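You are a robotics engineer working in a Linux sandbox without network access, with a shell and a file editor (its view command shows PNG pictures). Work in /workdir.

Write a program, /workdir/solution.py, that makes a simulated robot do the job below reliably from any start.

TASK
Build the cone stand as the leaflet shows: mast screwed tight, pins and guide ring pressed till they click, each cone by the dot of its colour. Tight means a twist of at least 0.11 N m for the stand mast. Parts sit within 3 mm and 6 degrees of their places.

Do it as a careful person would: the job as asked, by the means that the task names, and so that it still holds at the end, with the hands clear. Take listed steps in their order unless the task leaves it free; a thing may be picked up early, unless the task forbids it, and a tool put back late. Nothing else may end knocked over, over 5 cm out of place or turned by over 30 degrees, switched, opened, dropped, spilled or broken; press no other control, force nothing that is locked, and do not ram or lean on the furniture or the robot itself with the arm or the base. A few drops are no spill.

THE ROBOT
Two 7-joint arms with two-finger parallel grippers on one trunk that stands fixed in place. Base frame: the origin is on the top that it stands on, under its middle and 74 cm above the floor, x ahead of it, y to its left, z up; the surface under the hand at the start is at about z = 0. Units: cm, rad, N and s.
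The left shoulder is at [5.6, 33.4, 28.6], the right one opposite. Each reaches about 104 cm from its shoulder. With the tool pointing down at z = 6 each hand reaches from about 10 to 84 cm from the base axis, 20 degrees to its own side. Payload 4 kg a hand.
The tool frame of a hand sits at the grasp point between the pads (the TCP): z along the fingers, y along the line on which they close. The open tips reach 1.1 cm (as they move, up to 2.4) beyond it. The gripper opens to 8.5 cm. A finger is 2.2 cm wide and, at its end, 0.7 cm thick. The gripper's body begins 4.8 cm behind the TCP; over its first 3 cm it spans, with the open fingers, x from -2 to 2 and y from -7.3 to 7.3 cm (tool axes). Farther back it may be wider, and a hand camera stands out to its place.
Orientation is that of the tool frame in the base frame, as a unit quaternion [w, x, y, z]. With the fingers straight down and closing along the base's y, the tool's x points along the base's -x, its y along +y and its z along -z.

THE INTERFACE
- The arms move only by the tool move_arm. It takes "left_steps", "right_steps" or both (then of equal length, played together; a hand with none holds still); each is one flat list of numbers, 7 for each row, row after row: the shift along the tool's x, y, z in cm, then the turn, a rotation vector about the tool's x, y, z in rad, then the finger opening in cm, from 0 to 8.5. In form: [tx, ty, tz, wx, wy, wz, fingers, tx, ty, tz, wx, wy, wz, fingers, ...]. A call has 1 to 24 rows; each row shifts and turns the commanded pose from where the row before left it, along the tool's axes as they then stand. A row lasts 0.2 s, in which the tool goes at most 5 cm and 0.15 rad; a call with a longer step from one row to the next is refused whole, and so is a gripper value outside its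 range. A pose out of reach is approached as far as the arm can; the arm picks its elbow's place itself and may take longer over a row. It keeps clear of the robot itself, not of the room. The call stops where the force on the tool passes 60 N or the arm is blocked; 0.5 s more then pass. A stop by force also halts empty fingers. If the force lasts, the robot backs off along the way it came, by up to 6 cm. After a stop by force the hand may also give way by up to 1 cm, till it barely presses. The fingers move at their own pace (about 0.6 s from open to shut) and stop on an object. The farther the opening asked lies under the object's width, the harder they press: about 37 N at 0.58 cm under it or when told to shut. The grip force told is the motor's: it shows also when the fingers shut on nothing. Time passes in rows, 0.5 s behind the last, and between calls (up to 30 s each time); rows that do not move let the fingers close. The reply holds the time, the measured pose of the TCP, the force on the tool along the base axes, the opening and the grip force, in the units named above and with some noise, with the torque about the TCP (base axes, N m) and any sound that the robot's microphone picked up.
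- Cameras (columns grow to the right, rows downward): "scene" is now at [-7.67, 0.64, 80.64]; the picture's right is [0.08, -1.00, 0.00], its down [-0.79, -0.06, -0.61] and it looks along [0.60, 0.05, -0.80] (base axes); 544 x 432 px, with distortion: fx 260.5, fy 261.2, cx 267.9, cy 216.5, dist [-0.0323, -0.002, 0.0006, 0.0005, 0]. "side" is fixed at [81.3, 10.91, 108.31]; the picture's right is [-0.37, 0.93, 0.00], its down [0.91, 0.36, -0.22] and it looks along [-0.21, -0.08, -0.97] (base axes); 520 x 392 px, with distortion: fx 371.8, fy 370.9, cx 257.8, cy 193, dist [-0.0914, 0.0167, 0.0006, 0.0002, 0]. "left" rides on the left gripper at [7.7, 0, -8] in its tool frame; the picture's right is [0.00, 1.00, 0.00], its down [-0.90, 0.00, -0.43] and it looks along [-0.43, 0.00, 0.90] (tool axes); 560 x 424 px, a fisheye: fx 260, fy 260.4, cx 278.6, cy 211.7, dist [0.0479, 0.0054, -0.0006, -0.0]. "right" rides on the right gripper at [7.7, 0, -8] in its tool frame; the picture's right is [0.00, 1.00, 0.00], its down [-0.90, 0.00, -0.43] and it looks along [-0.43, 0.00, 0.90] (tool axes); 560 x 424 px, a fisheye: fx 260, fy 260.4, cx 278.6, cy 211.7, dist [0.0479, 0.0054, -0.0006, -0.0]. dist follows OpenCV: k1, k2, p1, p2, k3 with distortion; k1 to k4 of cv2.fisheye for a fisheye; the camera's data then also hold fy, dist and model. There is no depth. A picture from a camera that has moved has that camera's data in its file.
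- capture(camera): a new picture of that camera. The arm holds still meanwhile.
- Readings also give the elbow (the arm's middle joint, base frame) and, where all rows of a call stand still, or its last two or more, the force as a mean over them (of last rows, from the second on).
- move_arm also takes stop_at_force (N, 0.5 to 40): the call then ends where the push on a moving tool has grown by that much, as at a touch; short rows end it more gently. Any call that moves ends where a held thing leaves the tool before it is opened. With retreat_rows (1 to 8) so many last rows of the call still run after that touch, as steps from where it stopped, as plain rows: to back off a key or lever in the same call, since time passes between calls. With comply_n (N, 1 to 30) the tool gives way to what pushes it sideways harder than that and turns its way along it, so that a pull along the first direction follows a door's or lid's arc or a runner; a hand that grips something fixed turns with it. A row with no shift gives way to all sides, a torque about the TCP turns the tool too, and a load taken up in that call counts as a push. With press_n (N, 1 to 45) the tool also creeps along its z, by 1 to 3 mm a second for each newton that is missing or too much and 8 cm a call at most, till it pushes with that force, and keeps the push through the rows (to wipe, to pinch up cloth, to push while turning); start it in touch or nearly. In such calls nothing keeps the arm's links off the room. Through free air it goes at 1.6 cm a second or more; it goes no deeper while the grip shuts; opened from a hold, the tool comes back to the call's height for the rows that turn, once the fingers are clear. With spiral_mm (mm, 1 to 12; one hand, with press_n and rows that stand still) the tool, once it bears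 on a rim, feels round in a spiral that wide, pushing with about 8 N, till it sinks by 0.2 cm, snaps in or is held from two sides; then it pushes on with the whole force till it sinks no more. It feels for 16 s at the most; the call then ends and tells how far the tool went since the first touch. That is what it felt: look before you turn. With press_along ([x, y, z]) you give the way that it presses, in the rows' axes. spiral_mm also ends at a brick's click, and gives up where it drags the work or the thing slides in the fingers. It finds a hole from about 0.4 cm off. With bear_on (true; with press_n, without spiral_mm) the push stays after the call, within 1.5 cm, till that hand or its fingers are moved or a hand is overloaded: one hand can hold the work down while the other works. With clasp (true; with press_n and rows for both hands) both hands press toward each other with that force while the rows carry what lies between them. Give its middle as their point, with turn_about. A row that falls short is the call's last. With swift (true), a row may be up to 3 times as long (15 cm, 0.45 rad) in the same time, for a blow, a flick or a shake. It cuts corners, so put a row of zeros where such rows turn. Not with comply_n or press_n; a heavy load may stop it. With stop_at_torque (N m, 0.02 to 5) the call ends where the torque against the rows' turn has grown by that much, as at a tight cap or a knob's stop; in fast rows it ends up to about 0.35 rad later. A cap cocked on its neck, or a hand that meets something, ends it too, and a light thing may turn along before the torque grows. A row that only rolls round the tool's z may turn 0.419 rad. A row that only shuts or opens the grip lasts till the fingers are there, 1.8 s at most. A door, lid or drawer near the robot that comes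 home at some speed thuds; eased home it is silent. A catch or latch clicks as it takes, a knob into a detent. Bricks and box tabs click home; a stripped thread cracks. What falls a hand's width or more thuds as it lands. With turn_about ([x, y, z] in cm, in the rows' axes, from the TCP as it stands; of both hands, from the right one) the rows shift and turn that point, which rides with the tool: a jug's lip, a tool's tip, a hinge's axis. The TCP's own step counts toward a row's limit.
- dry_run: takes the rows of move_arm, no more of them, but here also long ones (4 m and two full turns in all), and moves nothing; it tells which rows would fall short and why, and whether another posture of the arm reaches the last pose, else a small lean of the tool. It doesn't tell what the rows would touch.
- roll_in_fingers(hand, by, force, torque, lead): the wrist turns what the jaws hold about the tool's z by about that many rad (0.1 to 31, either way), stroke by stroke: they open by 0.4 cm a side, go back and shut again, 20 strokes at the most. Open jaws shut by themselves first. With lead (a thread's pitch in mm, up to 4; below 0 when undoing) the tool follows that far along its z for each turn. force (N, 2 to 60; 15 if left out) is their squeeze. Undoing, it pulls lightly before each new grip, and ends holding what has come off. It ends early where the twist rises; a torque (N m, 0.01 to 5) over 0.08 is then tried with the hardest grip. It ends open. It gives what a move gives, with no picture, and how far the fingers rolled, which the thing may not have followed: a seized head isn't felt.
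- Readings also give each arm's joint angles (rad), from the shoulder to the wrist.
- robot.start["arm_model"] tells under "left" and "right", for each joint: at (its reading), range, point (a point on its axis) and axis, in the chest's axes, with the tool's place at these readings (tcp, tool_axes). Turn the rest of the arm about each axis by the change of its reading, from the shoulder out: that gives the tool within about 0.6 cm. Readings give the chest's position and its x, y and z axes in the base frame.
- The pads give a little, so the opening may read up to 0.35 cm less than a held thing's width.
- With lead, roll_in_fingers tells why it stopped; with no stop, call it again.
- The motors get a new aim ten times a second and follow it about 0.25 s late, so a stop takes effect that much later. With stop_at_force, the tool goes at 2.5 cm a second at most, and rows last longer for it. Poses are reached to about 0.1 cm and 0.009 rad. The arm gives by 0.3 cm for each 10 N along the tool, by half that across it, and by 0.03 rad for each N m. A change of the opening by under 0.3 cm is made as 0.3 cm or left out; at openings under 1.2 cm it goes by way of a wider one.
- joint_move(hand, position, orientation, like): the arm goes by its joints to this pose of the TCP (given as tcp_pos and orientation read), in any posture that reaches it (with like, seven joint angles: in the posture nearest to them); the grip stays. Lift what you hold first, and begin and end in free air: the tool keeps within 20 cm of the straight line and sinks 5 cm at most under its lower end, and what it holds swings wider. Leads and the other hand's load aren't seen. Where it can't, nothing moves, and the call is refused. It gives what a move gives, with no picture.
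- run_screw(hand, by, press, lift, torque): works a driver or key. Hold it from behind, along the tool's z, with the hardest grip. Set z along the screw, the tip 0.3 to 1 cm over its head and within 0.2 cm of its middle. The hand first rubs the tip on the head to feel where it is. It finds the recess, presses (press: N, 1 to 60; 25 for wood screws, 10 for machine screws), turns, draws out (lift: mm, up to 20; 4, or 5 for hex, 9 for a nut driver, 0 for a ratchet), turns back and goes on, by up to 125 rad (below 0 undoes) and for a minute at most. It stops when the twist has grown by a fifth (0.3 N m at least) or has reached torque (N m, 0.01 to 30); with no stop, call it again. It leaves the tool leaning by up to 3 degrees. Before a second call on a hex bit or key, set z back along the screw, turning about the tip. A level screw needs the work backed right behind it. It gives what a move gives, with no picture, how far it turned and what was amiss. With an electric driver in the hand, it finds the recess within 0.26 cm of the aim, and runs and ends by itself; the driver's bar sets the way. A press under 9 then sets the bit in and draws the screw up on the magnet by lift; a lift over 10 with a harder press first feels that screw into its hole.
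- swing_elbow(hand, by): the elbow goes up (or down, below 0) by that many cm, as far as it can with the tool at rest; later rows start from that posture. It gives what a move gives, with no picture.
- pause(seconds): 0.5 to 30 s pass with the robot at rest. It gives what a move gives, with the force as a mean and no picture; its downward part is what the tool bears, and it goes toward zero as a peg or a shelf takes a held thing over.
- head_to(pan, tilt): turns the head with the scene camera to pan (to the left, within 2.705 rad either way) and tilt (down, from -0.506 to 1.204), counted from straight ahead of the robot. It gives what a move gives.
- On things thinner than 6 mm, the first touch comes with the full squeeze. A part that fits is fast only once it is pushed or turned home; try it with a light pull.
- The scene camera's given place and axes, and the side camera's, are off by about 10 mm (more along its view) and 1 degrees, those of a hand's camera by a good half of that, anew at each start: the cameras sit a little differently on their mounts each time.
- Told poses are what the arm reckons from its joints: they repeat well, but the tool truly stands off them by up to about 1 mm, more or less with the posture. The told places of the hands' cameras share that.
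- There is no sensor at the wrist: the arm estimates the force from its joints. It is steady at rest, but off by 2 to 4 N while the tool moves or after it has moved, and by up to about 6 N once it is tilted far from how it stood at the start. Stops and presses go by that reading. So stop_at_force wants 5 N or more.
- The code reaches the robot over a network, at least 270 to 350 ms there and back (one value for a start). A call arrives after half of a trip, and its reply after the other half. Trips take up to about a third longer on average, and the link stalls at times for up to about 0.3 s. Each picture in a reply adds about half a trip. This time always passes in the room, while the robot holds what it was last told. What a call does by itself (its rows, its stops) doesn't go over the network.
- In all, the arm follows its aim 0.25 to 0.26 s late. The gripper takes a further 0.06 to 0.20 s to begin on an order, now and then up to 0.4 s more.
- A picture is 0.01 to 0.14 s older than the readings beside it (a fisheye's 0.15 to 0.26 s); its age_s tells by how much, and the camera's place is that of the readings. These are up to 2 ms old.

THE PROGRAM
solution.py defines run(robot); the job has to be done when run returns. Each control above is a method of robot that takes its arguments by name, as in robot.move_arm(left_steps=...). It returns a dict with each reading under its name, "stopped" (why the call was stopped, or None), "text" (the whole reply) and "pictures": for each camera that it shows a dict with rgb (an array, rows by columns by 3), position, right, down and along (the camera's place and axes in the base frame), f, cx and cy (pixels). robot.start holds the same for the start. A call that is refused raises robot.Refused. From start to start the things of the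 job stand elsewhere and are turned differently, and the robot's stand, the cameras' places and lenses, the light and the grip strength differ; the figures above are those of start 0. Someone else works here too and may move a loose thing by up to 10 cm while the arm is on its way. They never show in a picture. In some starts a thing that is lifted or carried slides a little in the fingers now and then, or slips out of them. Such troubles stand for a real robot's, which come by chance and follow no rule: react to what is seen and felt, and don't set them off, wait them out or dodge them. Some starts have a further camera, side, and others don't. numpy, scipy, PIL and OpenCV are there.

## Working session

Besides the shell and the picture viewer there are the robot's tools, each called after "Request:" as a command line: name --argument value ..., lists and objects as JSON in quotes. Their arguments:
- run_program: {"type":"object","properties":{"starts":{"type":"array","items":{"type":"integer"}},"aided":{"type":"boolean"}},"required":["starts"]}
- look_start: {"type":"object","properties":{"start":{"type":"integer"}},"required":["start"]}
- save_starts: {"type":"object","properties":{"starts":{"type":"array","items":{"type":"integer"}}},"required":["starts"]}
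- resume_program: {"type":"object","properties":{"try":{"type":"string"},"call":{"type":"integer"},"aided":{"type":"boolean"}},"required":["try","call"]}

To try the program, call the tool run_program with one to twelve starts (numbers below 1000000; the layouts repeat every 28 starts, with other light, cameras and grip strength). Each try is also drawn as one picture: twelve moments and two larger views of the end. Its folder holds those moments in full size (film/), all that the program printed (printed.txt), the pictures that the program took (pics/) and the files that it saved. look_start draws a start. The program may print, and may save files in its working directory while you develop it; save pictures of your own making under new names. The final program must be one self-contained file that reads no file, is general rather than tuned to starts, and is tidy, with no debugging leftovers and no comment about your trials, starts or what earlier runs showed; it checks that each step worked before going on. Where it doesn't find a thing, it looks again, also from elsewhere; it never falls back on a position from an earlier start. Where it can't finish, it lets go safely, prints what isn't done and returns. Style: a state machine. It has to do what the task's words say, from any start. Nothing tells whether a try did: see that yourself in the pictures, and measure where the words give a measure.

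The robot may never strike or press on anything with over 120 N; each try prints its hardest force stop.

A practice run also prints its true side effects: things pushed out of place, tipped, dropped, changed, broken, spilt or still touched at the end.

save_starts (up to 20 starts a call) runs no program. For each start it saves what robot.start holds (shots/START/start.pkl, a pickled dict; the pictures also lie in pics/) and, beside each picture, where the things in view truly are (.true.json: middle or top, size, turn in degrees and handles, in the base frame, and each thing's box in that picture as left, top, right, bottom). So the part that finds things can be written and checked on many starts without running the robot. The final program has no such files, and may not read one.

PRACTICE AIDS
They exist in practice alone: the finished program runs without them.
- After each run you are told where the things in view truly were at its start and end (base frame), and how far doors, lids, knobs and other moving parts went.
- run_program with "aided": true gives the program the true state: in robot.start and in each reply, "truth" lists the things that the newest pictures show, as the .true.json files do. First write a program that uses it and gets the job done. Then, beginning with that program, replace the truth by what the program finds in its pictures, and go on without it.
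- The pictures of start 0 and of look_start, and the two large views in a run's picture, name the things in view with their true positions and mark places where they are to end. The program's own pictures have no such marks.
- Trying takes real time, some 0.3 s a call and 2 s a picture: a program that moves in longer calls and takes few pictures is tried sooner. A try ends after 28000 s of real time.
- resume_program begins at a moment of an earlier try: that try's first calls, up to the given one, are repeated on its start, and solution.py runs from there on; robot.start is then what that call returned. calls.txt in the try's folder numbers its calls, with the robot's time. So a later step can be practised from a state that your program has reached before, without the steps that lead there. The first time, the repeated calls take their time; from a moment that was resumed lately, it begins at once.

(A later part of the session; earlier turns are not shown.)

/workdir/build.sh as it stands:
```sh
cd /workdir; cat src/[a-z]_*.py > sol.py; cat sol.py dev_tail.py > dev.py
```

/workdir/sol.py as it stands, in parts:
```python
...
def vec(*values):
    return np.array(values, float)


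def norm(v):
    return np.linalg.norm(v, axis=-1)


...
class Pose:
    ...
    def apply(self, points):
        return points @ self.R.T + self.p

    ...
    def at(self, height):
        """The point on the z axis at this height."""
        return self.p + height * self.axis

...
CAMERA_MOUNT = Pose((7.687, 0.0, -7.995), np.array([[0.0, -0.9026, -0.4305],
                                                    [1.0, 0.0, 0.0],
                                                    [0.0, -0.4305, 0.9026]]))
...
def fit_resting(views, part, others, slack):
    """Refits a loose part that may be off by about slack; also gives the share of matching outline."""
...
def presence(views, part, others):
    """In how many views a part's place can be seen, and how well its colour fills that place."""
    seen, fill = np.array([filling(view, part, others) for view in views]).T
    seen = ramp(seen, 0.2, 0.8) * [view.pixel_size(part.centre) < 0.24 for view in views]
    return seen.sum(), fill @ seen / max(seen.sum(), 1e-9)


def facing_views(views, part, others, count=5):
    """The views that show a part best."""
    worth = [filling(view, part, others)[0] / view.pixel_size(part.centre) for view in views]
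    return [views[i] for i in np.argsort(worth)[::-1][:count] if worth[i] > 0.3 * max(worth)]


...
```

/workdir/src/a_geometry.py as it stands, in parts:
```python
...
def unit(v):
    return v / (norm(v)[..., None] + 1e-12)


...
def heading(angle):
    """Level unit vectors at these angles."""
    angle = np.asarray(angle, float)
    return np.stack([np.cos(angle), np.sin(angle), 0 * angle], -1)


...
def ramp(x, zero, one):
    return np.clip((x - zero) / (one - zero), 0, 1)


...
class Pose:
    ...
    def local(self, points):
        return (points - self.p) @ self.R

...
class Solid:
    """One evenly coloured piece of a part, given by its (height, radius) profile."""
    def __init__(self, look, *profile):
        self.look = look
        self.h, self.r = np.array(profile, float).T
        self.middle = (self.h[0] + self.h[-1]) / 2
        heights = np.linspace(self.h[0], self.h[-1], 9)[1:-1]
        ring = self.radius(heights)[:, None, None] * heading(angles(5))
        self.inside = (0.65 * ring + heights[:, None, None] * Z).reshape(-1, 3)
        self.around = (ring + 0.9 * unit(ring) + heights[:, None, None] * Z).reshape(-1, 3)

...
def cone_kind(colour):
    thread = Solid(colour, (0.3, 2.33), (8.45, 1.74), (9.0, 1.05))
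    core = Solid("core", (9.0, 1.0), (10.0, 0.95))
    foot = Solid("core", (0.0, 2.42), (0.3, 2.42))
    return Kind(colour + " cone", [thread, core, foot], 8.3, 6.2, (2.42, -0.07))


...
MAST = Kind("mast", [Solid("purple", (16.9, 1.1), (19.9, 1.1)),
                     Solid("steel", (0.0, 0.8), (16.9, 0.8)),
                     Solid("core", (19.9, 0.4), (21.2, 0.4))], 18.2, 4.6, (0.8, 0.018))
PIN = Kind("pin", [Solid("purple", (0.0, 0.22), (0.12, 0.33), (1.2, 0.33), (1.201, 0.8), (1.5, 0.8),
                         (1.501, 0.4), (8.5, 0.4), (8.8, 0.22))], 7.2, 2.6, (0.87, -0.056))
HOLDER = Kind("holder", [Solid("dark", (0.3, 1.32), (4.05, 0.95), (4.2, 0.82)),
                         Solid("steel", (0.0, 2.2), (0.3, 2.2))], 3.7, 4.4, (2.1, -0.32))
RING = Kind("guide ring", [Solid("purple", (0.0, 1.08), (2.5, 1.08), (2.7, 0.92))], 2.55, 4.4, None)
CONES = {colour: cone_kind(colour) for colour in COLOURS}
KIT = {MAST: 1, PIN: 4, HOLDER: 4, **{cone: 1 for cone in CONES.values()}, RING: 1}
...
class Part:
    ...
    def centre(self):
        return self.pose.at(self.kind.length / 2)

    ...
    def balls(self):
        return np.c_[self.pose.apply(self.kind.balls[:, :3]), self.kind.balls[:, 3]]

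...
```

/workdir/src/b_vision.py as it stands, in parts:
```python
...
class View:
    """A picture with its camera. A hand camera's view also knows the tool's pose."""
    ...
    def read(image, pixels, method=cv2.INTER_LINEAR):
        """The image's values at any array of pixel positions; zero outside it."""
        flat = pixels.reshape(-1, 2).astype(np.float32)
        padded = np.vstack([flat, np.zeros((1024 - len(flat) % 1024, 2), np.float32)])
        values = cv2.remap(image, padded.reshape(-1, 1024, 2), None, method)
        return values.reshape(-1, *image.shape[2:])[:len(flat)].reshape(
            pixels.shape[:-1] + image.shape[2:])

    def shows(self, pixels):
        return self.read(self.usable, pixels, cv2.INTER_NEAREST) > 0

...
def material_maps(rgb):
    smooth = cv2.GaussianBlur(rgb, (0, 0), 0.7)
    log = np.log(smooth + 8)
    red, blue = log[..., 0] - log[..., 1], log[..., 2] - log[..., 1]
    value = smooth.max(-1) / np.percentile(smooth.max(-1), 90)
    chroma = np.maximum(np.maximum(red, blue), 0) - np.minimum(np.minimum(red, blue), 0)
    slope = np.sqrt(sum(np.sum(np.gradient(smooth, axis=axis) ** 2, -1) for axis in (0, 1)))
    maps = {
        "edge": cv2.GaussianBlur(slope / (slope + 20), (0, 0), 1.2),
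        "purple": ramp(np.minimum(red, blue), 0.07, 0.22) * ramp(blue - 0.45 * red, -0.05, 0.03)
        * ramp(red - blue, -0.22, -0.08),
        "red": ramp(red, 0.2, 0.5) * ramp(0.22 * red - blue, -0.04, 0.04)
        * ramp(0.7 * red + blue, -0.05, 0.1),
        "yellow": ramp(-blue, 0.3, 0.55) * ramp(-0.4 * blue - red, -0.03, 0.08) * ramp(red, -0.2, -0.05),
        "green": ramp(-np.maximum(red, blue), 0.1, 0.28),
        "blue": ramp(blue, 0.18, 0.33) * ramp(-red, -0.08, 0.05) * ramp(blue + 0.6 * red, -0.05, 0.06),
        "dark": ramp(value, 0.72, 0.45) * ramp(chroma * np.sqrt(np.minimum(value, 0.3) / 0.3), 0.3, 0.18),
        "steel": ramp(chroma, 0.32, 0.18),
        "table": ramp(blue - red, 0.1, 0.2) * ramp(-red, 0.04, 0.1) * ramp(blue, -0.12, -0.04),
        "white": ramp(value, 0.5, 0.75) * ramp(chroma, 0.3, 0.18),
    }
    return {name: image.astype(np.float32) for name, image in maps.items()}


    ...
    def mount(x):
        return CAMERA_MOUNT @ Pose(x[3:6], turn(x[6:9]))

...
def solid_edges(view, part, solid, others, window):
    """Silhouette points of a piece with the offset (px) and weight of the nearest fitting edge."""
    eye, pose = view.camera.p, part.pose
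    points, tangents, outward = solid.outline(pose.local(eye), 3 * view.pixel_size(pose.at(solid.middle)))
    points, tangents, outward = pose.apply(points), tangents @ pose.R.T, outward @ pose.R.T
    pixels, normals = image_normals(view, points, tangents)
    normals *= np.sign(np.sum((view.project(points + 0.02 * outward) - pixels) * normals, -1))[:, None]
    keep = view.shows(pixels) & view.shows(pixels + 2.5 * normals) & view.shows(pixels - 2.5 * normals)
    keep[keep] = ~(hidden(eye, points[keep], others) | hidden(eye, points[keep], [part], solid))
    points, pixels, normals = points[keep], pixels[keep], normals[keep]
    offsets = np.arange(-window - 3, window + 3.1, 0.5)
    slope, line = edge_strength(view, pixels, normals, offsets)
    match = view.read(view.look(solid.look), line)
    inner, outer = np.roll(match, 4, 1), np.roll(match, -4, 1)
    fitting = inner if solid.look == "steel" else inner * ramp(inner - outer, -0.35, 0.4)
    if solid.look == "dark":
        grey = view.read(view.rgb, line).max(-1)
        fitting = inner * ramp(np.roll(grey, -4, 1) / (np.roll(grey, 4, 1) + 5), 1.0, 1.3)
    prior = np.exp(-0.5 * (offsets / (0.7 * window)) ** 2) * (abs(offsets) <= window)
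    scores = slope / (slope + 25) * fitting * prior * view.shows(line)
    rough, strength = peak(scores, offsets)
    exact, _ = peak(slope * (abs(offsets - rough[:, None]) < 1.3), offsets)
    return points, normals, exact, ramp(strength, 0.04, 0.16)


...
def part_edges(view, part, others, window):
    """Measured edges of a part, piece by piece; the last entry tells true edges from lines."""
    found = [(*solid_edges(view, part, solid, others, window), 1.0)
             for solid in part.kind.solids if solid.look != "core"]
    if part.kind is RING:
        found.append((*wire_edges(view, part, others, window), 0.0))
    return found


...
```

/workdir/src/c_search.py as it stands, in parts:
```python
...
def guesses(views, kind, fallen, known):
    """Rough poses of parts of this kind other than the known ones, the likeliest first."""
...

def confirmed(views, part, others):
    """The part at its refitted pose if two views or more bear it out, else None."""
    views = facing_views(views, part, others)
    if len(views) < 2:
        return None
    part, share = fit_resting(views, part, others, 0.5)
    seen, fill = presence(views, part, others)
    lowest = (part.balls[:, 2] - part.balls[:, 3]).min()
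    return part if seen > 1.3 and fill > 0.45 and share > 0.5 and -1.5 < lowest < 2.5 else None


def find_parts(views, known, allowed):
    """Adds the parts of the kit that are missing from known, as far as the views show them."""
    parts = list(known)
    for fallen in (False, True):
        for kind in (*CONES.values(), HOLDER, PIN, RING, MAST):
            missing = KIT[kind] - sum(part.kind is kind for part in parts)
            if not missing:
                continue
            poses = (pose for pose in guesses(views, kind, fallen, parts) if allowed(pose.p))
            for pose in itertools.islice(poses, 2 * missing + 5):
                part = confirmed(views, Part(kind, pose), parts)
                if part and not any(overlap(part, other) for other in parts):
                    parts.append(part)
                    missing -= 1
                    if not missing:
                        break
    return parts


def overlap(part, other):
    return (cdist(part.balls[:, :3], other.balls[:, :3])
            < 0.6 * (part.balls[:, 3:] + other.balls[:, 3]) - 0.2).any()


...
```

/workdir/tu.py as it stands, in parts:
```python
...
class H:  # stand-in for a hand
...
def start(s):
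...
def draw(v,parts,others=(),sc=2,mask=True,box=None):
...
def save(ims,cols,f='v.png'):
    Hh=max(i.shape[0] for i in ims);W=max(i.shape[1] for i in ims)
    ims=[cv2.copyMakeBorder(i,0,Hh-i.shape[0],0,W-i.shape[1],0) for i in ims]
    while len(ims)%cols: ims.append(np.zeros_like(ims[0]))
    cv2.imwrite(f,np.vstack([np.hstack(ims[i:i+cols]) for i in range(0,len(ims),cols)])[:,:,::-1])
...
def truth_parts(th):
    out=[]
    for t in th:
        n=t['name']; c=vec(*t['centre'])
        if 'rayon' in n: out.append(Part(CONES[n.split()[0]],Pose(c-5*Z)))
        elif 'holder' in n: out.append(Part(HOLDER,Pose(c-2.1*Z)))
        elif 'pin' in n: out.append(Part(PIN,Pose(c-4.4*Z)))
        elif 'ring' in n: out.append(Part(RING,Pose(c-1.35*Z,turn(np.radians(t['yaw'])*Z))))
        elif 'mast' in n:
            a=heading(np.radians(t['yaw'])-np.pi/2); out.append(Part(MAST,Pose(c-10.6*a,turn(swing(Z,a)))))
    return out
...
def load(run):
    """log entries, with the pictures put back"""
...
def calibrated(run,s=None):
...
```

View /workdir/v.png

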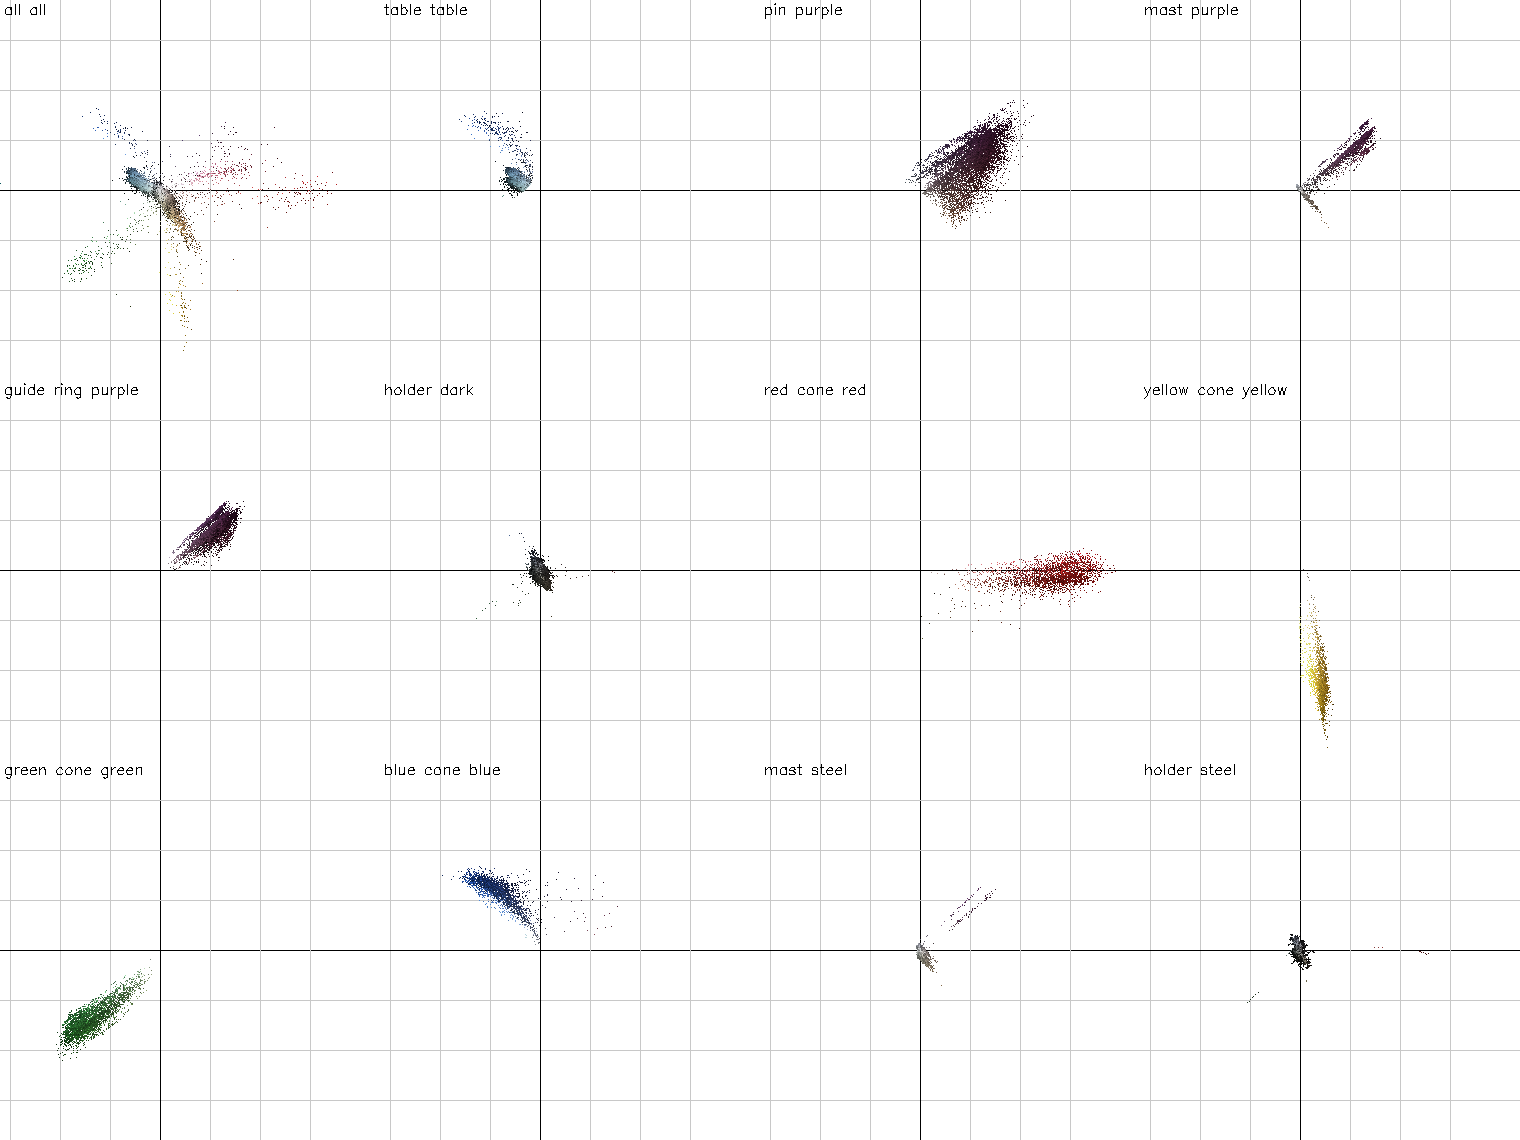

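```bash
cd /workdir; export OMP_NUM_THREADS=1 OPENBLAS_NUM_THREADS=1; cat >> tu.py <<'E'
_tp=truth_parts
def cached(r):
    f=f'cache/{r}.pkl'
    if not os.path.exists(f):
        os.makedirs('cache',exist_ok=True)
        log,vs,base,th=calibrated('014_start'+r)
        pickle.dump(([(v.reply['pictures'][v.hand.name],v.hand.name,(v.hand.mount.p,v.hand.mount.R),(v.tool.p,v.tool.R),v.opening,v.bel['state']) for v in vs],(base.p,base.R),vs[-1].bel['leaflet'],th),open(f,'wb'))
    raw,base,leaf,th=pickle.load(open(f,'rb')); vs=[]
    for pic,h,m,t,op,st in raw:
        hd=H(); hd.name=h; hd.mount=Pose(*m); v=View(pic,hd,Pose(*t),op); v.state=st; vs.append(v)
    base=Pose(*base); aim=lambda v: v.tool.apply(CAMERA_MOUNT.p+34*vec(-0.3,0,0.954))
    cal=[v for v in vs if v.state=='calibrate']; sv=sorted([v for v in vs if v.state=='survey'],key=lambda v:norm(aim(v)-base.p))
    return cal,sv,base,Pose(*leaf),truth_parts(th)
E
python3 - <<'E'
from tu import *
for s in (0,18,21,27):
    print([t for t in start(s)[2] if 'mast' in t['name']][0])
E
cat > t18.py <<'E'
from tu import *
import sys
for r in sys.argv[1:]:
    cal,sv,base,leaf,TP=cached(r); views=cal+sv[:10]; out=[]
    for p in TP:
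        oth=[q for q in TP if q is not p]
        vs=facing_views(views,p,oth); q,share=fit_resting(vs,p,oth,0.5); seen,fill=presence(vs,q,oth); d=q.centre-p.centre
        out.append(f'{p.kind.name[:2]} s{share:.2f} f{fill:.1f} {norm(d[:2]):.1f}/{d[2]:.1f}')
    print(r,' | '.join(out).replace('0.','.'),flush=True)
E
(python3 t18.py 28 2 31 5 36 37 > o1.txt &  python3 t18.py 40 44 45 46 49 51 > o2.txt; wait); cat o1.txt o2.txt
```

```text
{'name': 'stand mast', 'centre': [62.6, 31.1, 2.1], 'size': [2.2, 2.2, 21.2], 'yaw': -180.0, 'tilt': 90, 'foot_top_z': [0.9, 3.3], 'box': [215, 261, 350, 275]}
{'name': 'stand mast', 'centre': [63.9, 30.9, 2.1], 'size': [2.2, 2.2, 21.2], 'yaw': 1.0, 'tilt': 90, 'foot_top_z': [0.9, 3.3], 'box': [171, 226, 301, 241]}
{'name': 'stand mast', 'centre': [62.1, 20.6, 2.1], 'size': [2.2, 2.2, 21.2], 'yaw': 1.0, 'tilt': 90, 'foot_top_z': [0.9, 3.3], 'box': [222, 261, 340, 274]}
{'name': 'stand mast', 'centre': [62.4, 21.1, 2.1], 'size': [2.2, 2.2, 21.2], 'yaw': 0.0, 'tilt': 90, 'foot_top_z': [0.9, 3.3], 'box': [277, 237, 392, 251]}
28 ho s.90 f.9 .1/-.1 | re s.80 f1.0 .0/-.2 | ho s.91 f.9 .1/-.1 | ye s.93 f1.0 .1/.3 | ho s.90 f.9 .0/-.0 | gr s.64 f1.0 .0/-.1 | ho s.84 f.9 .1/-.1 | bl s.70 f1.0 .1/.1 | pi s.87 f.6 .1/-.1 | pi s.82 f.5 .1/-.1 | pi s.77 f.6 .1/-.1 | pi s.77 f.6 .1/-.0 | ma s.90 f1.0 .2/-.1 | gu s.92 f1.0 .1/-.0
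2 ho s.83 f.9 .1/-.1 | re s.83 f1.0 .1/-.1 | ho s.78 f.9 .0/-.1 | ye s.78 f1.0 .1/.2 | ho s.72 f1.0 .1/-.1 | gr s.65 f1.0 .1/.1 | ho s.86 f1.0 .1/-.2 | bl s.76 f1.0 .0/-.0 | pi s.89 f.7 .1/-.0 | pi s.88 f.6 .1/.1 | pi s.81 f.6 .1/.1 | pi s.91 f.7 .2/.0 | ma s.81 f.9 .2/-.1 | gu s.89 f1.0 .2/-.1
31 ho s.91 f.9 .0/.1 | re s.74 f1.0 .1/.0 | ho s.81 f.9 .1/.1 | ye s.75 f1.0 .1/.1 | ho s.80 f1.0 .1/.1 | gr s.57 f1.0 .2/-.0 | ho s.88 f1.0 .1/.0 | bl s.67 f1.0 .1/.1 | pi s.97 f.9 .2/-.0 | pi s.91 f.8 .2/-.0 | pi s.86 f.7 .1/-.1 | pi s.90 f.8 .1/-.2 | ma s.92 f1.0 .1/-.0 | gu s.94 f1.0 .2/-.1
5 ho s.89 f.9 .1/.0 | re s.77 f1.0 .1/.0 | ho s.85 f1.0 .1/-.0 | ye s.81 f1.0 .1/-.0 | ho s.78 f1.0 .1/-.0 | gr s.67 f1.0 .1/-.0 | ho s.83 f1.0 .1/-.1 | bl s.69 f.9 .0/-.0 | pi s.71 f.5 .1/-.0 | pi s.66 f.4 .1/-.1 | pi s.81 f.4 .2/-.1 | pi s.57 f.4 .0/-.1 | ma s.80 f.9 .1/-.1 | gu s.89 f.9 .1/-.1
36 ho s.87 f1.0 .0/.0 | re s.70 f1.0 .0/.1 | ho s.93 f1.0 .0/-.0 | ye s.91 f1.0 .0/.1 | ho s.85 f1.0 .1/-.0 | gr s.61 f1.0 .0/.1 | ho s.74 f1.0 .1/-.0 | bl s.73 f1.0 .0/.0 | pi s.72 f.7 .0/-.1 | pi s.63 f.5 .1/-.1 | pi s.55 f.7 .1/.2 | pi s.68 f.6 .1/-.1 | ma s.78 f.8 .1/.0 | gu s.93 f1.0 .1/-.1
37 ho s.89 f1.0 .2/-.1 | re s.81 f1.0 .1/-.1 | ho s.91 f.9 .1/-.2 | ye s.89 f1.0 .2/-.2 | ho s.80 f.9 .1/-.2 | gr s.74 f1.0 .0/.2 | ho s.70 f.9 .1/-.2 | bl s.42 f.9 .0/.0 | pi s.85 f.5 .1/-.1 | pi s.87 f.5 .1/-.1 | pi s.82 f.5 .0/-.1 | pi s.87 f.6 .1/-.1 | ma s.84 f.9 .1/.0 | gu s.90 f.9 .1/-.1
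40 ho s.87 f.9 .1/-.0 | re s.77 f1.0 .1/.0 | ho s.83 f.9 .0/-.0 | ye s.76 f.9 .1/.1 | ho s.80 f.9 .1/-.0 | gr s.64 f1.0 .1/.0 | ho s.88 f1.0 .1/-.0 | bl s.71 f1.0 .0/.0 | pi s.88 f.8 .1/-.0 | pi s.86 f.7 .1/.0 | pi s.79 f.7 .1/.0 | pi s.74 f.8 .1/-.0 | ma s.88 f1.0 .1/-.0 | gu s.95 f1.0 .0/-.1
44 ho s.86 f.8 .0/-.0 | re s.69 f1.0 .1/.0 | ho s.91 f.8 .0/-.0 | ye s.85 f1.0 .0/.2 | ho s.76 f.9 .0/-.0 | gr s.60 f1.0 .0/.1 | ho s.82 f.9 .1/-.0 | bl s.52 f.9 .1/-.0 | pi s.77 f.4 .0/-.1 | pi s.75 f.3 .1/-.1 | pi s.78 f.3 .0/-.1 | pi s.76 f.5 .1/-.1 | ma s.90 f.9 .2/-.0 | gu s.86 f.7 .0/-.1
45 ho s.93 f1.0 .0/-.2 | re s.72 f1.0 .0/-.1 | ho s.90 f.9 .0/-.2 | ye s.85 f1.0 .2/.3 | ho s.84 f.9 .1/-.1 | gr s.58 f1.0 .1/-.0 | ho s.75 f1.0 .1/-.1 | bl s.67 f1.0 .0/-.0 | pi s.78 f.8 .1/.0 | pi s.73 f.7 .1/-.0 | pi s.78 f.8 .0/-.0 | pi s.81 f.8 .0/-.0 | ma s.78 f.9 .1/.0 | gu s.90 f1.0 .1/.0
46 ho s.88 f.9 .2/.1 | re s.76 f1.0 .1/.2 | ho s.75 f.9 .1/-.0 | ye s.92 f1.0 .1/.4 | ho s.75 f.9 .1/.0 | gr s.59 f1.0 .1/.1 | ho s.71 f.9 .1/.1 | bl s.77 f1.0 .1/.1 | pi s.92 f.8 .1/-.1 | pi s.95 f.8 .1/-.1 | pi s.93 f.8 .1/-.1 | pi s.81 f.6 .1/-.1 | ma s.47 f.0 .4/-.1 | gu s.94 f1.0 .0/-.1
49 ho s.91 f.9 .1/.0 | re s.85 f1.0 .0/.0 | ho s.79 f1.0 .1/.0 | ye s.77 f1.0 .1/.2 | ho s.80 f1.0 .1/.0 | gr s.73 f1.0 .1/.0 | ho s.82 f1.0 .0/-.1 | bl s.72 f1.0 .1/.0 | pi s.88 f.8 .1/.0 | pi s.88 f.5 .0/.1 | pi s.72 f.6 .0/.0 | pi s.79 f.8 .0/.0 | ma s.46 f.0 .3/-.1 | gu s.91 f1.0 .0/-.0
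51 ho s.94 f1.0 .2/-.2 | re s.66 f1.0 .0/.1 | ho s.89 f.9 .1/-.1 | ye s.85 f1.0 .0/-.1 | ho s.89 f.9 .0/-.1 | gr s.66 f.9 .1/.0 | ho s.72 f1.0 .0/-.1 | bl s.64 f.9 .1/.0 | pi s.74 f.7 .0/-.1 | pi s.80 f.7 .1/-.1 | pi s.83 f.7 .1/-.1 | pi s.83 f.8 .1/-.1 | ma s.74 f.9 .2/.1 | gu s.91 f1.0 .1/-.1
```

```bash
cd /workdir; grep -h -B3 -A3 'dry ' runs/01[12]*/printed.txt | cut -c1-260 | head -40; python3 - <<'E'
import pickle,glob,numpy as np
J={'left':[],'right':[]}
for f in glob.glob('runs/014*/log.pkl'):
    log=pickle.load(open(f,'rb'))
    for e in log:
        if e[0]=='move_arm':
            for h in J: J[h].append(e[2][h+'_joint angles'])
for h in J: print(h,np.min(J[h],0),np.max(J[h],0))
print([ (j['range']) for j in log[0][2]['arm_model']['left']['joints']] if 'joints' in log[0][2]['arm_model']['left'] else log[0][2]['arm_model']['left'])
print([e[2]['text'] for e in log if e[0]=='dry_run'][0])
print([e[2]['text'] for e in log if e[0]=='move_arm'][5])
E
```

```text
   939s [400] cpu  0.0 choose mast at [59.64, 20.17, 2.37] left cost 0.3 lean 90 -> [50.0, -6.08, 2.3]
choose: no pin is found within reach
   962s [404] cpu  0.0 recover 
      dry left hand would fall short: row 22, 23, 24 (row 22: joint 1 at its end (1 is at the shoulder); short by 0.8 cm and 0.0 rad; another posture of the arm reaches the last pose)
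      dry left hand would fall short: row 22, 23, 24 (row 22: joint 1 at its end (1 is at the shoulder); short by 0.8 cm and 0.0 rad; another posture of the arm reaches the last pose)
      dry left hand would fall short: row 22, 23, 24 (row 22: joint 1 at its end (1 is at the shoulder); short by 0.8 cm and 0.0 rad; another posture of the arm reaches the last pose)
      dry left hand would fall short: row 22, 23, 24 (row 22: joint 1 at its end (1 is at the shoulder); short by 0.8 cm and 0.0 rad; another posture of the arm reaches the last pose)
      dry left hand would fall short: row 22, 23, 24 (row 22: joint 1 at its end (1 is at the shoulder); short by 0.8 cm and 0.0 rad; another posture of the arm reaches the last pose)
      dry left hand would fall short: row 22, 23, 24 (row 22: joint 1 at its end (1 is at the shoulder); short by 0.8 cm and 0.0 rad; another posture of the arm reaches the last pose)
      dry left hand would fall short: row 21, 22, 23, 24 (row 21: joint 1 at its end (1 is at the shoulder); short by 0.7 cm and 0.0 rad; another posture of the arm reaches the last pose)
   978s [421] cpu  3.2 survey red  [45.6, -29.6, 5.5] | gree [50.7, -22.9, 5.5] | hold [58.7, -23.6, 2.7] | guid [46.0, 20.0, 1.7] | hold [59.4, -21.7, 2.6]
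survey: the left hand finds no clear way to [49.  2. 24.]
Not done: pin, pin, pin, pin, holder, holder, holder, holder, yellow cone, green cone, blue cone, red cone, guide ring
left [-2.826 -1.105 -2.642  0.733 -1.108  0.812 -2.716] [1.107 1.164 1.323 2.227 1.091 1.763 2.714]
right [-2.897 -0.841 -2.436  0.775 -0.951  0.581 -2.096] [0.977 0.984 0.569 2.203 1.148 1.614 2.735]
{'at': [-0.60947, 0.59324, -1.22644, 1.62769, 0.57247, 1.33238, 2.43735], 'range': [[-3.05433, 3.05433], [-2.19911, 2.19911], [-3.05433, 3.05433], [0.03491, 2.53073], [-3.05433, 3.05433], [-2.04204, 2.04204], [-3.05433, 3.05433]], 'point': [[6.0, 33.0, -12.83], [5.69, 33.44, 0.0], [14.97, 40.7, 17.45], [24.33, 46.97, 35.22], [39.49, 33.4, 30.65], [47.33, 26.73, 28.15], [47.33, 26.71, 11.41]], 'axis': [[0.0, 0.0, -1.0], [-0.5724, 0.82, 0.0], [0.4585, 0.3201, 0.8291], [0.4467, 0.7235, -0.5263], [0.741, -0.6288, -0.2356], [0.647, 0.7625, 0.0002], [0.0006, -0.0003, -1.0]], 'slides': [False, False, False, False, False, False, False], 'tcp': [47.34, 26.7, -2.8], 'tool_axes': [[-1.0, -0.0005, -0.0006], [-0.0005, 1.0, -0.0003], [0.0006, -0.0003, -1.0]]}
every row is in reach
time_s: 19.8
left_tcp_pos: [26.09, 56.02, 32.98]
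left_orientation: [0.002, 0.922, 0.387, -0.001]
left_contact_force: [1.7, -0.7, 0.2]
left_torque: [0.13, 0.03, -0.22]
left_opening: 8.52
left_grasp_force: 0.0
left_joint angles: [-1.307, 0.012, -0.45, 1.777, 0.003, 1.358, 0.063]
left_elbow: [5.48, 33.4, 70.69]
right_tcp_pos: [25.97, -55.95, 33.07]
right_orientation: [0.0, 0.922, -0.388, 0.001]
right_contact_force: [1.3, -0.1, 0.9]
right_torque: [0.03, 0.16, -0.21]
right_opening: 8.52
right_grasp_force: 0.1
right_joint angles: [-0.279, -0.028, 0.569, 1.808, 0.014, 1.356, 0.049]
right_elbow: [4.99, -33.41, 70.7]
right joints allow a turn about the tool's z of: [2.967, -2.967]
chest position: [-0.0, 0.01, 28.58]
chest axes: [[1.0, 0.0, 0.0], [0.0, 1.0, 0.0], [0.0, 0.0, 1.0]]
head pan, tilt: [0.195, 0.929]
```

```bash
cd /workdir; python3 - <<'E'
import pickle,glob,numpy as np
np.set_printoptions(precision=1,suppress=True,linewidth=200)
n=0
for f in sorted(glob.glob('runs/014*/log.pkl')):
    log=pickle.load(open(f,'rb'))
    for h in ('left','right'):
        rows=[(e[2][h+'_tcp_pos'],e[2][h+'_joint angles'],e[2][h+'_elbow']) for e in log if e[0]=='move_arm' and h+'_steps' in e[1]]
        m=max(abs(r[1][0]) for r in rows); print(f[9:17],h,round(m,1),end='; ')
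        if m>2.7 and n<2:
            n+=1; print()
            for r in rows: print('  ',np.round(r[0]),np.array(r[1]),np.round(r[2]))
E
```

```text
start2/l left 2.8; 
   [40. 22. 32.] [-0.7  0.6 -1.6  1.6  0.6  1.5  2.2] [22. 47. 65.]
   [29. 48. 33.] [-2.3  0.2 -1.9  1.8  0.1  1.4  0.5] [ 1. 37. 70.]
   [26. 56. 33.] [-2.7 -0.1 -1.6  1.8 -0.1  1.4  0.3] [10. 29. 70.]
   [52. -4. 20.] [-2.3 -0.8 -2.6  1.1 -0.4  1.4  0.4] [24.  9. 58.]
   [ 51. -11.  20.] [-2.1 -0.7 -2.6  1.3 -0.4  0.9  2.3] [18. 10. 61.]
   [46. -4. 14.] [-2.2 -1.  -2.4  1.  -0.5  1.6  1.2] [25.  2. 51.]
   [58. 10. 20.] [-2.3 -0.9 -2.1  1.2 -0.7  1.4  0.5] [27.  8. 55.]
   [50.  2. 14.] [-2.2 -1.1 -2.   1.  -0.8  1.7 -0.5] [26.  1. 47.]
   [58. -4. 20.] [-2.  -1.  -1.9  1.3 -1.1  1.3 -1.1] [20.  1. 52.]
   [26. 56. 33.] [-2.1  0.1 -1.3  1.8  0.1  1.4 -0. ] [ 3. 35. 70.]
   [50.  2. 24.] [-2.  -0.9 -1.8  1.2 -0.9  1.6 -0.8] [18.  2. 54.]
   [67.  5. 24.] [-2.3 -1.  -1.9  1.1 -1.1  1.4 -0.6] [28.  6. 52.]
   [67. 26. 24.] [-2.5 -0.9 -1.8  1.3 -1.   1.3 -0.2] [30. 11. 55.]
   [50. 25. 24.] [-2.2 -0.8 -1.7  1.6 -0.8  1.5 -0.2] [23.  8. 58.]
   [67. 47. 24.] [-2.8 -0.9 -1.9  1.3 -1.   1.3  0.1] [37. 22. 55.]
   [50. 48. 24.] [-2.8 -0.7 -1.8  1.5 -0.7  1.5  0.2] [33. 21. 59.]
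   [26. 48. 24.] [-2.3 -0.4 -1.2  2.1 -0.4  1.2  0.5] [17. 20. 67.]
start2/l right 2.8; 
   [ 44. -13.  32.] [ 0.1  0.4 -0.6  1.4  0.2  1.4  2.5] [ 20. -33.  68.]
   [ 30. -46.  33.] [-0.5 -0.1  0.   1.9 -0.   1.3  0.6] [  3. -32.  71.]
   [ 26. -56.  33.] [-0.7 -0.   0.2  1.8 -0.   1.4  0.1] [  5. -33.  71.]
   [53. -2. 20.] [ 0.3  0.7 -0.5  1.2  0.3  1.3 -0.4] [ 32. -24.  60.]
   [41. -8. 18.] [ 0.5  0.4 -0.1  1.8  0.1  0.9 -1.9] [ 21. -25.  67.]
   [54.  2. 14.] [ 0.5  0.7 -0.2  1.6  0.2  0.7 -1.6] [ 28. -21.  62.]
   [ 58. -16.  20.] [ 0.   0.7 -0.5  1.3  0.4  1.2 -0.2] [ 33. -32.  61.]
   [57. -3. 14.] [ 0.   0.8 -0.8  1.6  0.8  0.8  0.8] [ 36. -33.  58.]
   [ 43. -11.  18.] [-0.1  0.7 -1.1  1.7  0.7  1.1  1.2] [ 31. -37.  62.]
   [ 25. -44.  24.] [-1.4 -0.2 -0.7  2.2 -0.1  1.1  1.9] [  4. -25.  70.]
   [ 23. -21.  24.] [-1.  -0.5 -1.   2.2 -0.4  1.3  2.1] [ -7. -16.  65.]
   [ 48. -44.  24.] [-2.7 -0.6 -1.9  1.6 -0.6  1.4  2.5] [ 28. -20.  62.]
   [ 65. -42.  23.] [-2.7 -0.8 -2.   1.4 -0.9  1.2  2.4] [ 33. -20.  58.]
   [ 48. -21.  25.] [-2.1 -0.7 -1.8  1.6 -0.7  1.4  2. ] [ 19. -10.  61.]
   [ 65. -22.  24.] [-2.4 -0.8 -1.9  1.4 -0.9  1.2  2. ] [ 27. -11.  57.]
   [ 26. -56.  33.] [-2.8 -0.6 -1.2  1.8 -0.6  1.6  0.9] [ 29. -24.  63.]
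start28/ left 1.6; start28/ right 2.8; start31/ left 1.5; start31/ right 2.0; start36/ left 2.1; start36/ right 2.8; start37/ left 1.3; start37/ right 1.0; start40/ left 0.7; start40/ right 2.2; start44/ left 1.0; start44/ right 1.3; start45/ left 1.7; start45/ right 2.8; start46/ left 1.1; start46/ right 1.0; start49/ left 1.0; start49/ right 2.9; start5/l left 0.6; start5/l right 2.2; start51/ left 1.6; start51/ right 1.5; 
```

```bash
cd /workdir; export OMP_NUM_THREADS=1 OPENBLAS_NUM_THREADS=1; python3 - <<'E'
s=open('src/b_vision.py').read()
s=s.replace('''        "purple": ramp(np.minimum(red, blue), 0.07, 0.22) * ramp(blue - 0.45 * red, -0.05, 0.03)
        * ramp(red - blue, -0.22, -0.08),
''','''        "purple": ramp(red + blue, 0.12, 0.35) * ramp(red - blue, -0.4, -0.2)
        * ramp(red - blue + 0.7 * ramp(value, 0.4, 0.9), 0.75, 0.5),
''')
s=s.replace('''    prior = np.exp(-0.5 * (offsets / (0.7 * window)) ** 2) * (abs(offsets) <= window)
    scores = slope / (slope + 25) * fitting * prior * view.shows(line)''','''    prior = np.exp(-0.5 * (offsets / (0.7 * window)) ** 2) * (abs(offsets) <= window)
    scores = slope / (slope + 25) * (0.18 + 0.82 * fitting) * prior * view.shows(line)''')
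s=s.replace('''             for solid in part.kind.solids if solid.look != "core"]''','''             for solid in part.kind.solids if solid.look]''')
open('src/b_vision.py','w').write(s)
s=open('src/a_geometry.py').read()
s=s.replace('core = Solid("core", (9.0','core = Solid("steel", (9.0').replace('foot = Solid("core",','foot = Solid(None,').replace('Solid("core", (19.9','Solid("steel", (19.9')
s=s.replace('''        self.inside = (0.65 * ring''','''        self.inside = (0.75 * ring''').replace("ring + 0.9 * unit(ring)","ring + 0.6 * unit(ring)")
open('src/a_geometry.py','w').write(s)
s=open('src/c_search.py').read()
a=s.index('def confirmed('); b=s.index('def overlap(')
s=s[:a]+'''def confirmed(views, part, others):
    """How well the views bear a part out (zero if they don't), and the part at its refitted pose."""
    views = facing_views(views, part, others)
    if len(views) < 2:
        return 0.0, part
    for _ in range(4):
        before = part.centre
        part, share = fit_resting(views, part, others, 0.5)
        if norm(part.centre - before) < 0.15:
            break
    seen, fill = presence(views, part, others)
    lowest = (part.balls[:, 2] - part.balls[:, 3]).min()
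    plausible = seen > 1.3 and fill > 0.45 and share > 0.55 and -1.0 < lowest < 2.5
    return plausible * share * np.sqrt(fill), part


def find_parts(views, known, allowed):
    """Adds the parts of the kit that are missing from known, as far as the views show them."""
    parts = list(known)
    for fallen, kind in itertools.product((False, True), (*CONES.values(), RING, MAST, PIN, HOLDER)):
        missing = KIT[kind] - sum(part.kind is kind for part in parts)
        poses = (pose for pose in guesses(views, kind, fallen, parts) if allowed(pose.p))
        trials = [confirmed(views, Part(kind, pose), parts)
                  for pose in itertools.islice(poses, missing and missing + 5)]
        for quality, part in sorted(trials, key=lambda trial: -trial[0]):
            if missing and quality and not any(overlap(part, other) for other in parts):
                parts.append(part)
                missing -= 1
    return parts


'''+s[b:]
open('src/c_search.py','w').write(s)
s=open('tu.py').read()
s=s.replace("a=heading(np.radians(t['yaw'])-np.pi/2);","a=heading(np.radians(t['yaw'])-np.pi/2); a=a if abs(t['yaw'])>20 else -a;")
open('tu.py','w').write(s)
E
sh build.sh
cat > t16.py <<'E'
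from tu import *
import sys, sol
for r in sys.argv[1:]:
    cal,sv,base,leaf,TP=cached(r)
    allowed=lambda p: np.any(abs(leaf.local(p)[:2])>[21,9.65])
    log=[]; cf=confirmed
    def spy(v,p,o):
        q,part=cf(v,p,o); log.append((q,part)); return q,part
    sol.confirmed=spy
    t=time.time(); parts=find_parts(cal+sv,[],allowed); errs=[]
    for p in TP:
        c=[q for q in parts if q.kind is p.kind]
        d=min([q.centre-p.centre for q in c],key=norm,default=None)
        errs.append('MISS' if d is None or norm(d)>2 else f'{norm(d[:2]):.1f}/{d[2]:.1f}')
    true=lambda q:any(p.kind is q.kind and norm(p.centre-q.centre)<1 for p in TP)
    print(r,len(parts),f'{time.time()-t:.0f}s',' '.join(p.kind.name[:2]+':'+e for p,e in zip(TP,errs) if e=='MISS' or max(abs(float(x)) for x in e.split('/'))>0.15),
      '| worst true %.2f'%min(q for q,p in log if p in parts and true(p)),'false',[(p.kind.name[:2],round(float(q),2),p.centre.round().tolist()) for q,p in log if q and not true(p)],flush=True)
E
(python3 t16.py 28 2 31 5 36 37 > o1.txt &  python3 t16.py 40 44 45 46 49 51 > o2.txt; wait); cat o1.txt o2.txt
```

```text
28 14 28s ho:0.1/-0.2 ho:0.0/-0.2 ho:0.0/-0.2 ma:0.2/-0.1 | worst true 0.69 false []
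2 14 26s gr:0.2/0.1 ho:0.1/-0.2 pi:0.2/0.0 ma:0.2/-0.5 gu:0.2/-0.1 | worst true 0.67 false []
31 14 20s ye:0.0/0.2 pi:0.2/-0.0 pi:0.2/-0.1 gu:0.2/-0.1 | worst true 0.67 false []
5 14 18s ma:0.4/-0.5 | worst true 0.63 false []
36 14 28s ma:0.4/-0.4 | worst true 0.69 false []
37 14 27s ho:0.2/-0.1 ho:0.1/-0.2 | worst true 0.59 false []
40 14 27s  | worst true 0.64 false [('ma', 0.5, [62.0, 23.0, 1.0])]
44 14 22s ye:0.0/0.2 ma:0.2/-0.0 | worst true 0.72 false []
45 14 23s ho:0.0/-0.2 ho:0.1/-0.2 ma:0.4/-0.1 | worst true 0.61 false []
46 13 39s ho:MISS ma:0.2/-0.0 | worst true 0.66 false []
49 14 29s ye:0.1/0.2 | worst true 0.72 false [('ma', 0.54, [62.0, 22.0, 2.0])]
51 14 26s ho:0.2/-0.2 ma:0.2/0.1 | worst true 0.63 false []
```

```bash
cd /workdir; export OMP_NUM_THREADS=1 OPENBLAS_NUM_THREADS=1; cat > t.py <<'E'
from tu import *
import cProfile,pstats
cal,sv,base,leaf,TP=cached('46'); views=cal+sv
known=[p for p in TP if p.kind is not HOLDER]
print([p.centre.tolist() for p in TP if p.kind is HOLDER])
for pose in itertools.islice(guesses(views,HOLDER,False,known),10):
    q,p=confirmed(views,Part(HOLDER,pose),known); print(pose.p.round(1),round(q,2),p.centre.round(1))
ims=[]
for r in ('2','5'):
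    cal,sv,base,leaf,TP=cached(r); views=cal+sv
    known=[p for p in TP if p.kind is not MAST]; m=[p for p in TP if p.kind is MAST][0]
    for pose in itertools.islice(guesses(views,MAST,False,known),3):
        q,p=confirmed(views,Part(MAST,pose),known); print((pose.at(10.6)-m.centre).round(1),(pose.axis-m.pose.axis).round(3),round(q,2),(p.centre-m.centre).round(2),(p.pose.axis-m.pose.axis).round(3))
        if len(ims)%3==0 and len(ims)<(3 if r=='2' else 6):
            for v in facing_views(views,p,known)[:3]: ims.append(draw(v,[p],known,sc=3,mask=False,box=480))
save(ims,3)
pr=cProfile.Profile(); pr.enable(); find_parts(views,[],lambda p:True); pr.disable(); pstats.Stats(pr).sort_stats('cumtime').print_stats(12)
E
python3 t.py | cut -c1-150 | grep -v '^$'
```

```text
[[59.1, -36.3, 2.6], [51.8, -21.4, 2.6], [61.7, -22.2, 2.6], [59.4, -13.5, 2.6]]
[ 59.5 -13.3   0.5] 0.74 [ 59.4 -13.4   2.7]
[ 61.6 -21.7   0.5] 0.77 [ 61.7 -22.1   2.6]
[ 52.2 -21.3   0.5] 0.73 [ 51.8 -21.3   2.6]
[ 8.  30.1  0.5] 0.0 [ 7.3 30.8  2.2]
[10.5 32.6  0.5] 0.0 [11.1 32.6  3.2]
[27.3 68.2  0.5] 0.0 [27.4 68.8  2.6]
[73.1 56.4  0.5] 0.0 [73.6 55.9  3.7]
[32.2 68.2  0.5] 0.0 [32.2 68.8  2.7]
[29.4 68.6  0.5] 0.0 [29.5 68.5  3.2]
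[44.4 68.2  0.5] 0.0 [44.3 68.9  2.6]
[ 0.3  0.6 -0. ] [-0.054  0.006 -0.   ] 0.67 [ 0.15  0.15 -0.52] [-0.021  0.001  0.063]
[-13.3   4.6  -0. ] [-0.054 -1.987 -0.   ] 0.0 [-13.48   5.14  -1.11] [-0.077 -1.988  0.002]
[-7.4 -4.8 -0. ] [-0.991 -0.466 -0.   ] 0.0 [-7.64 -4.74 -0.09] [-0.99  -0.467  0.035]
[ 0.3 -0.8 -0. ] [-0.047  0.007 -0.   ] 0.64 [ 0.35  0.13 -0.5 ] [-0.039  0.005  0.051]
[-32.9 -81.6  -0. ] [-0.047  0.007 -0.   ] 0.0 [-33.31 -81.54  -0.24] [-0.044  0.006  0.028]
[-12.8   9.4  -0. ] [-0.301 -1.977 -0.   ] 0.0 [-12.88  10.07   0.03] [-0.301 -1.976 -0.025]
         10909460 function calls in 32.275 seconds
   Ordered by: cumulative time
   List reduced from 230 to 12 due to restriction <12>
   ncalls  tottime  percall  cumtime  percall filename:lineno(function)
        1    0.005    0.005   32.275   32.275 /workdir/sol.py:736(find_parts)
       53    0.002    0.000   22.055    0.416 /workdir/sol.py:720(confirmed)
      145    0.002    0.000   20.027    0.138 /workdir/sol.py:698(fit_resting)
      145    0.618    0.004   20.021    0.138 /workdir/sol.py:584(fit_part)
     2572    0.030    0.000   16.303    0.006 /workdir/sol.py:575(part_edges)
     4792    0.645    0.000   15.567    0.003 /workdir/sol.py:535(solid_edges)
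       61    0.001    0.000   10.204    0.167 /workdir/sol.py:741(<genexpr>)
       61    0.039    0.001   10.204    0.167 /workdir/sol.py:670(guesses)
       26    0.333    0.013    9.759    0.375 /workdir/sol.py:630(evidence)
       18    0.032    0.002    9.539    0.530 /workdir/sol.py:681(probe)
    52685    3.790    0.000    8.009    0.000 /workdir/sol.py:311(project)
   184283    0.302    0.000    7.676    0.000 /workdir/sol.py:26(norm)
```

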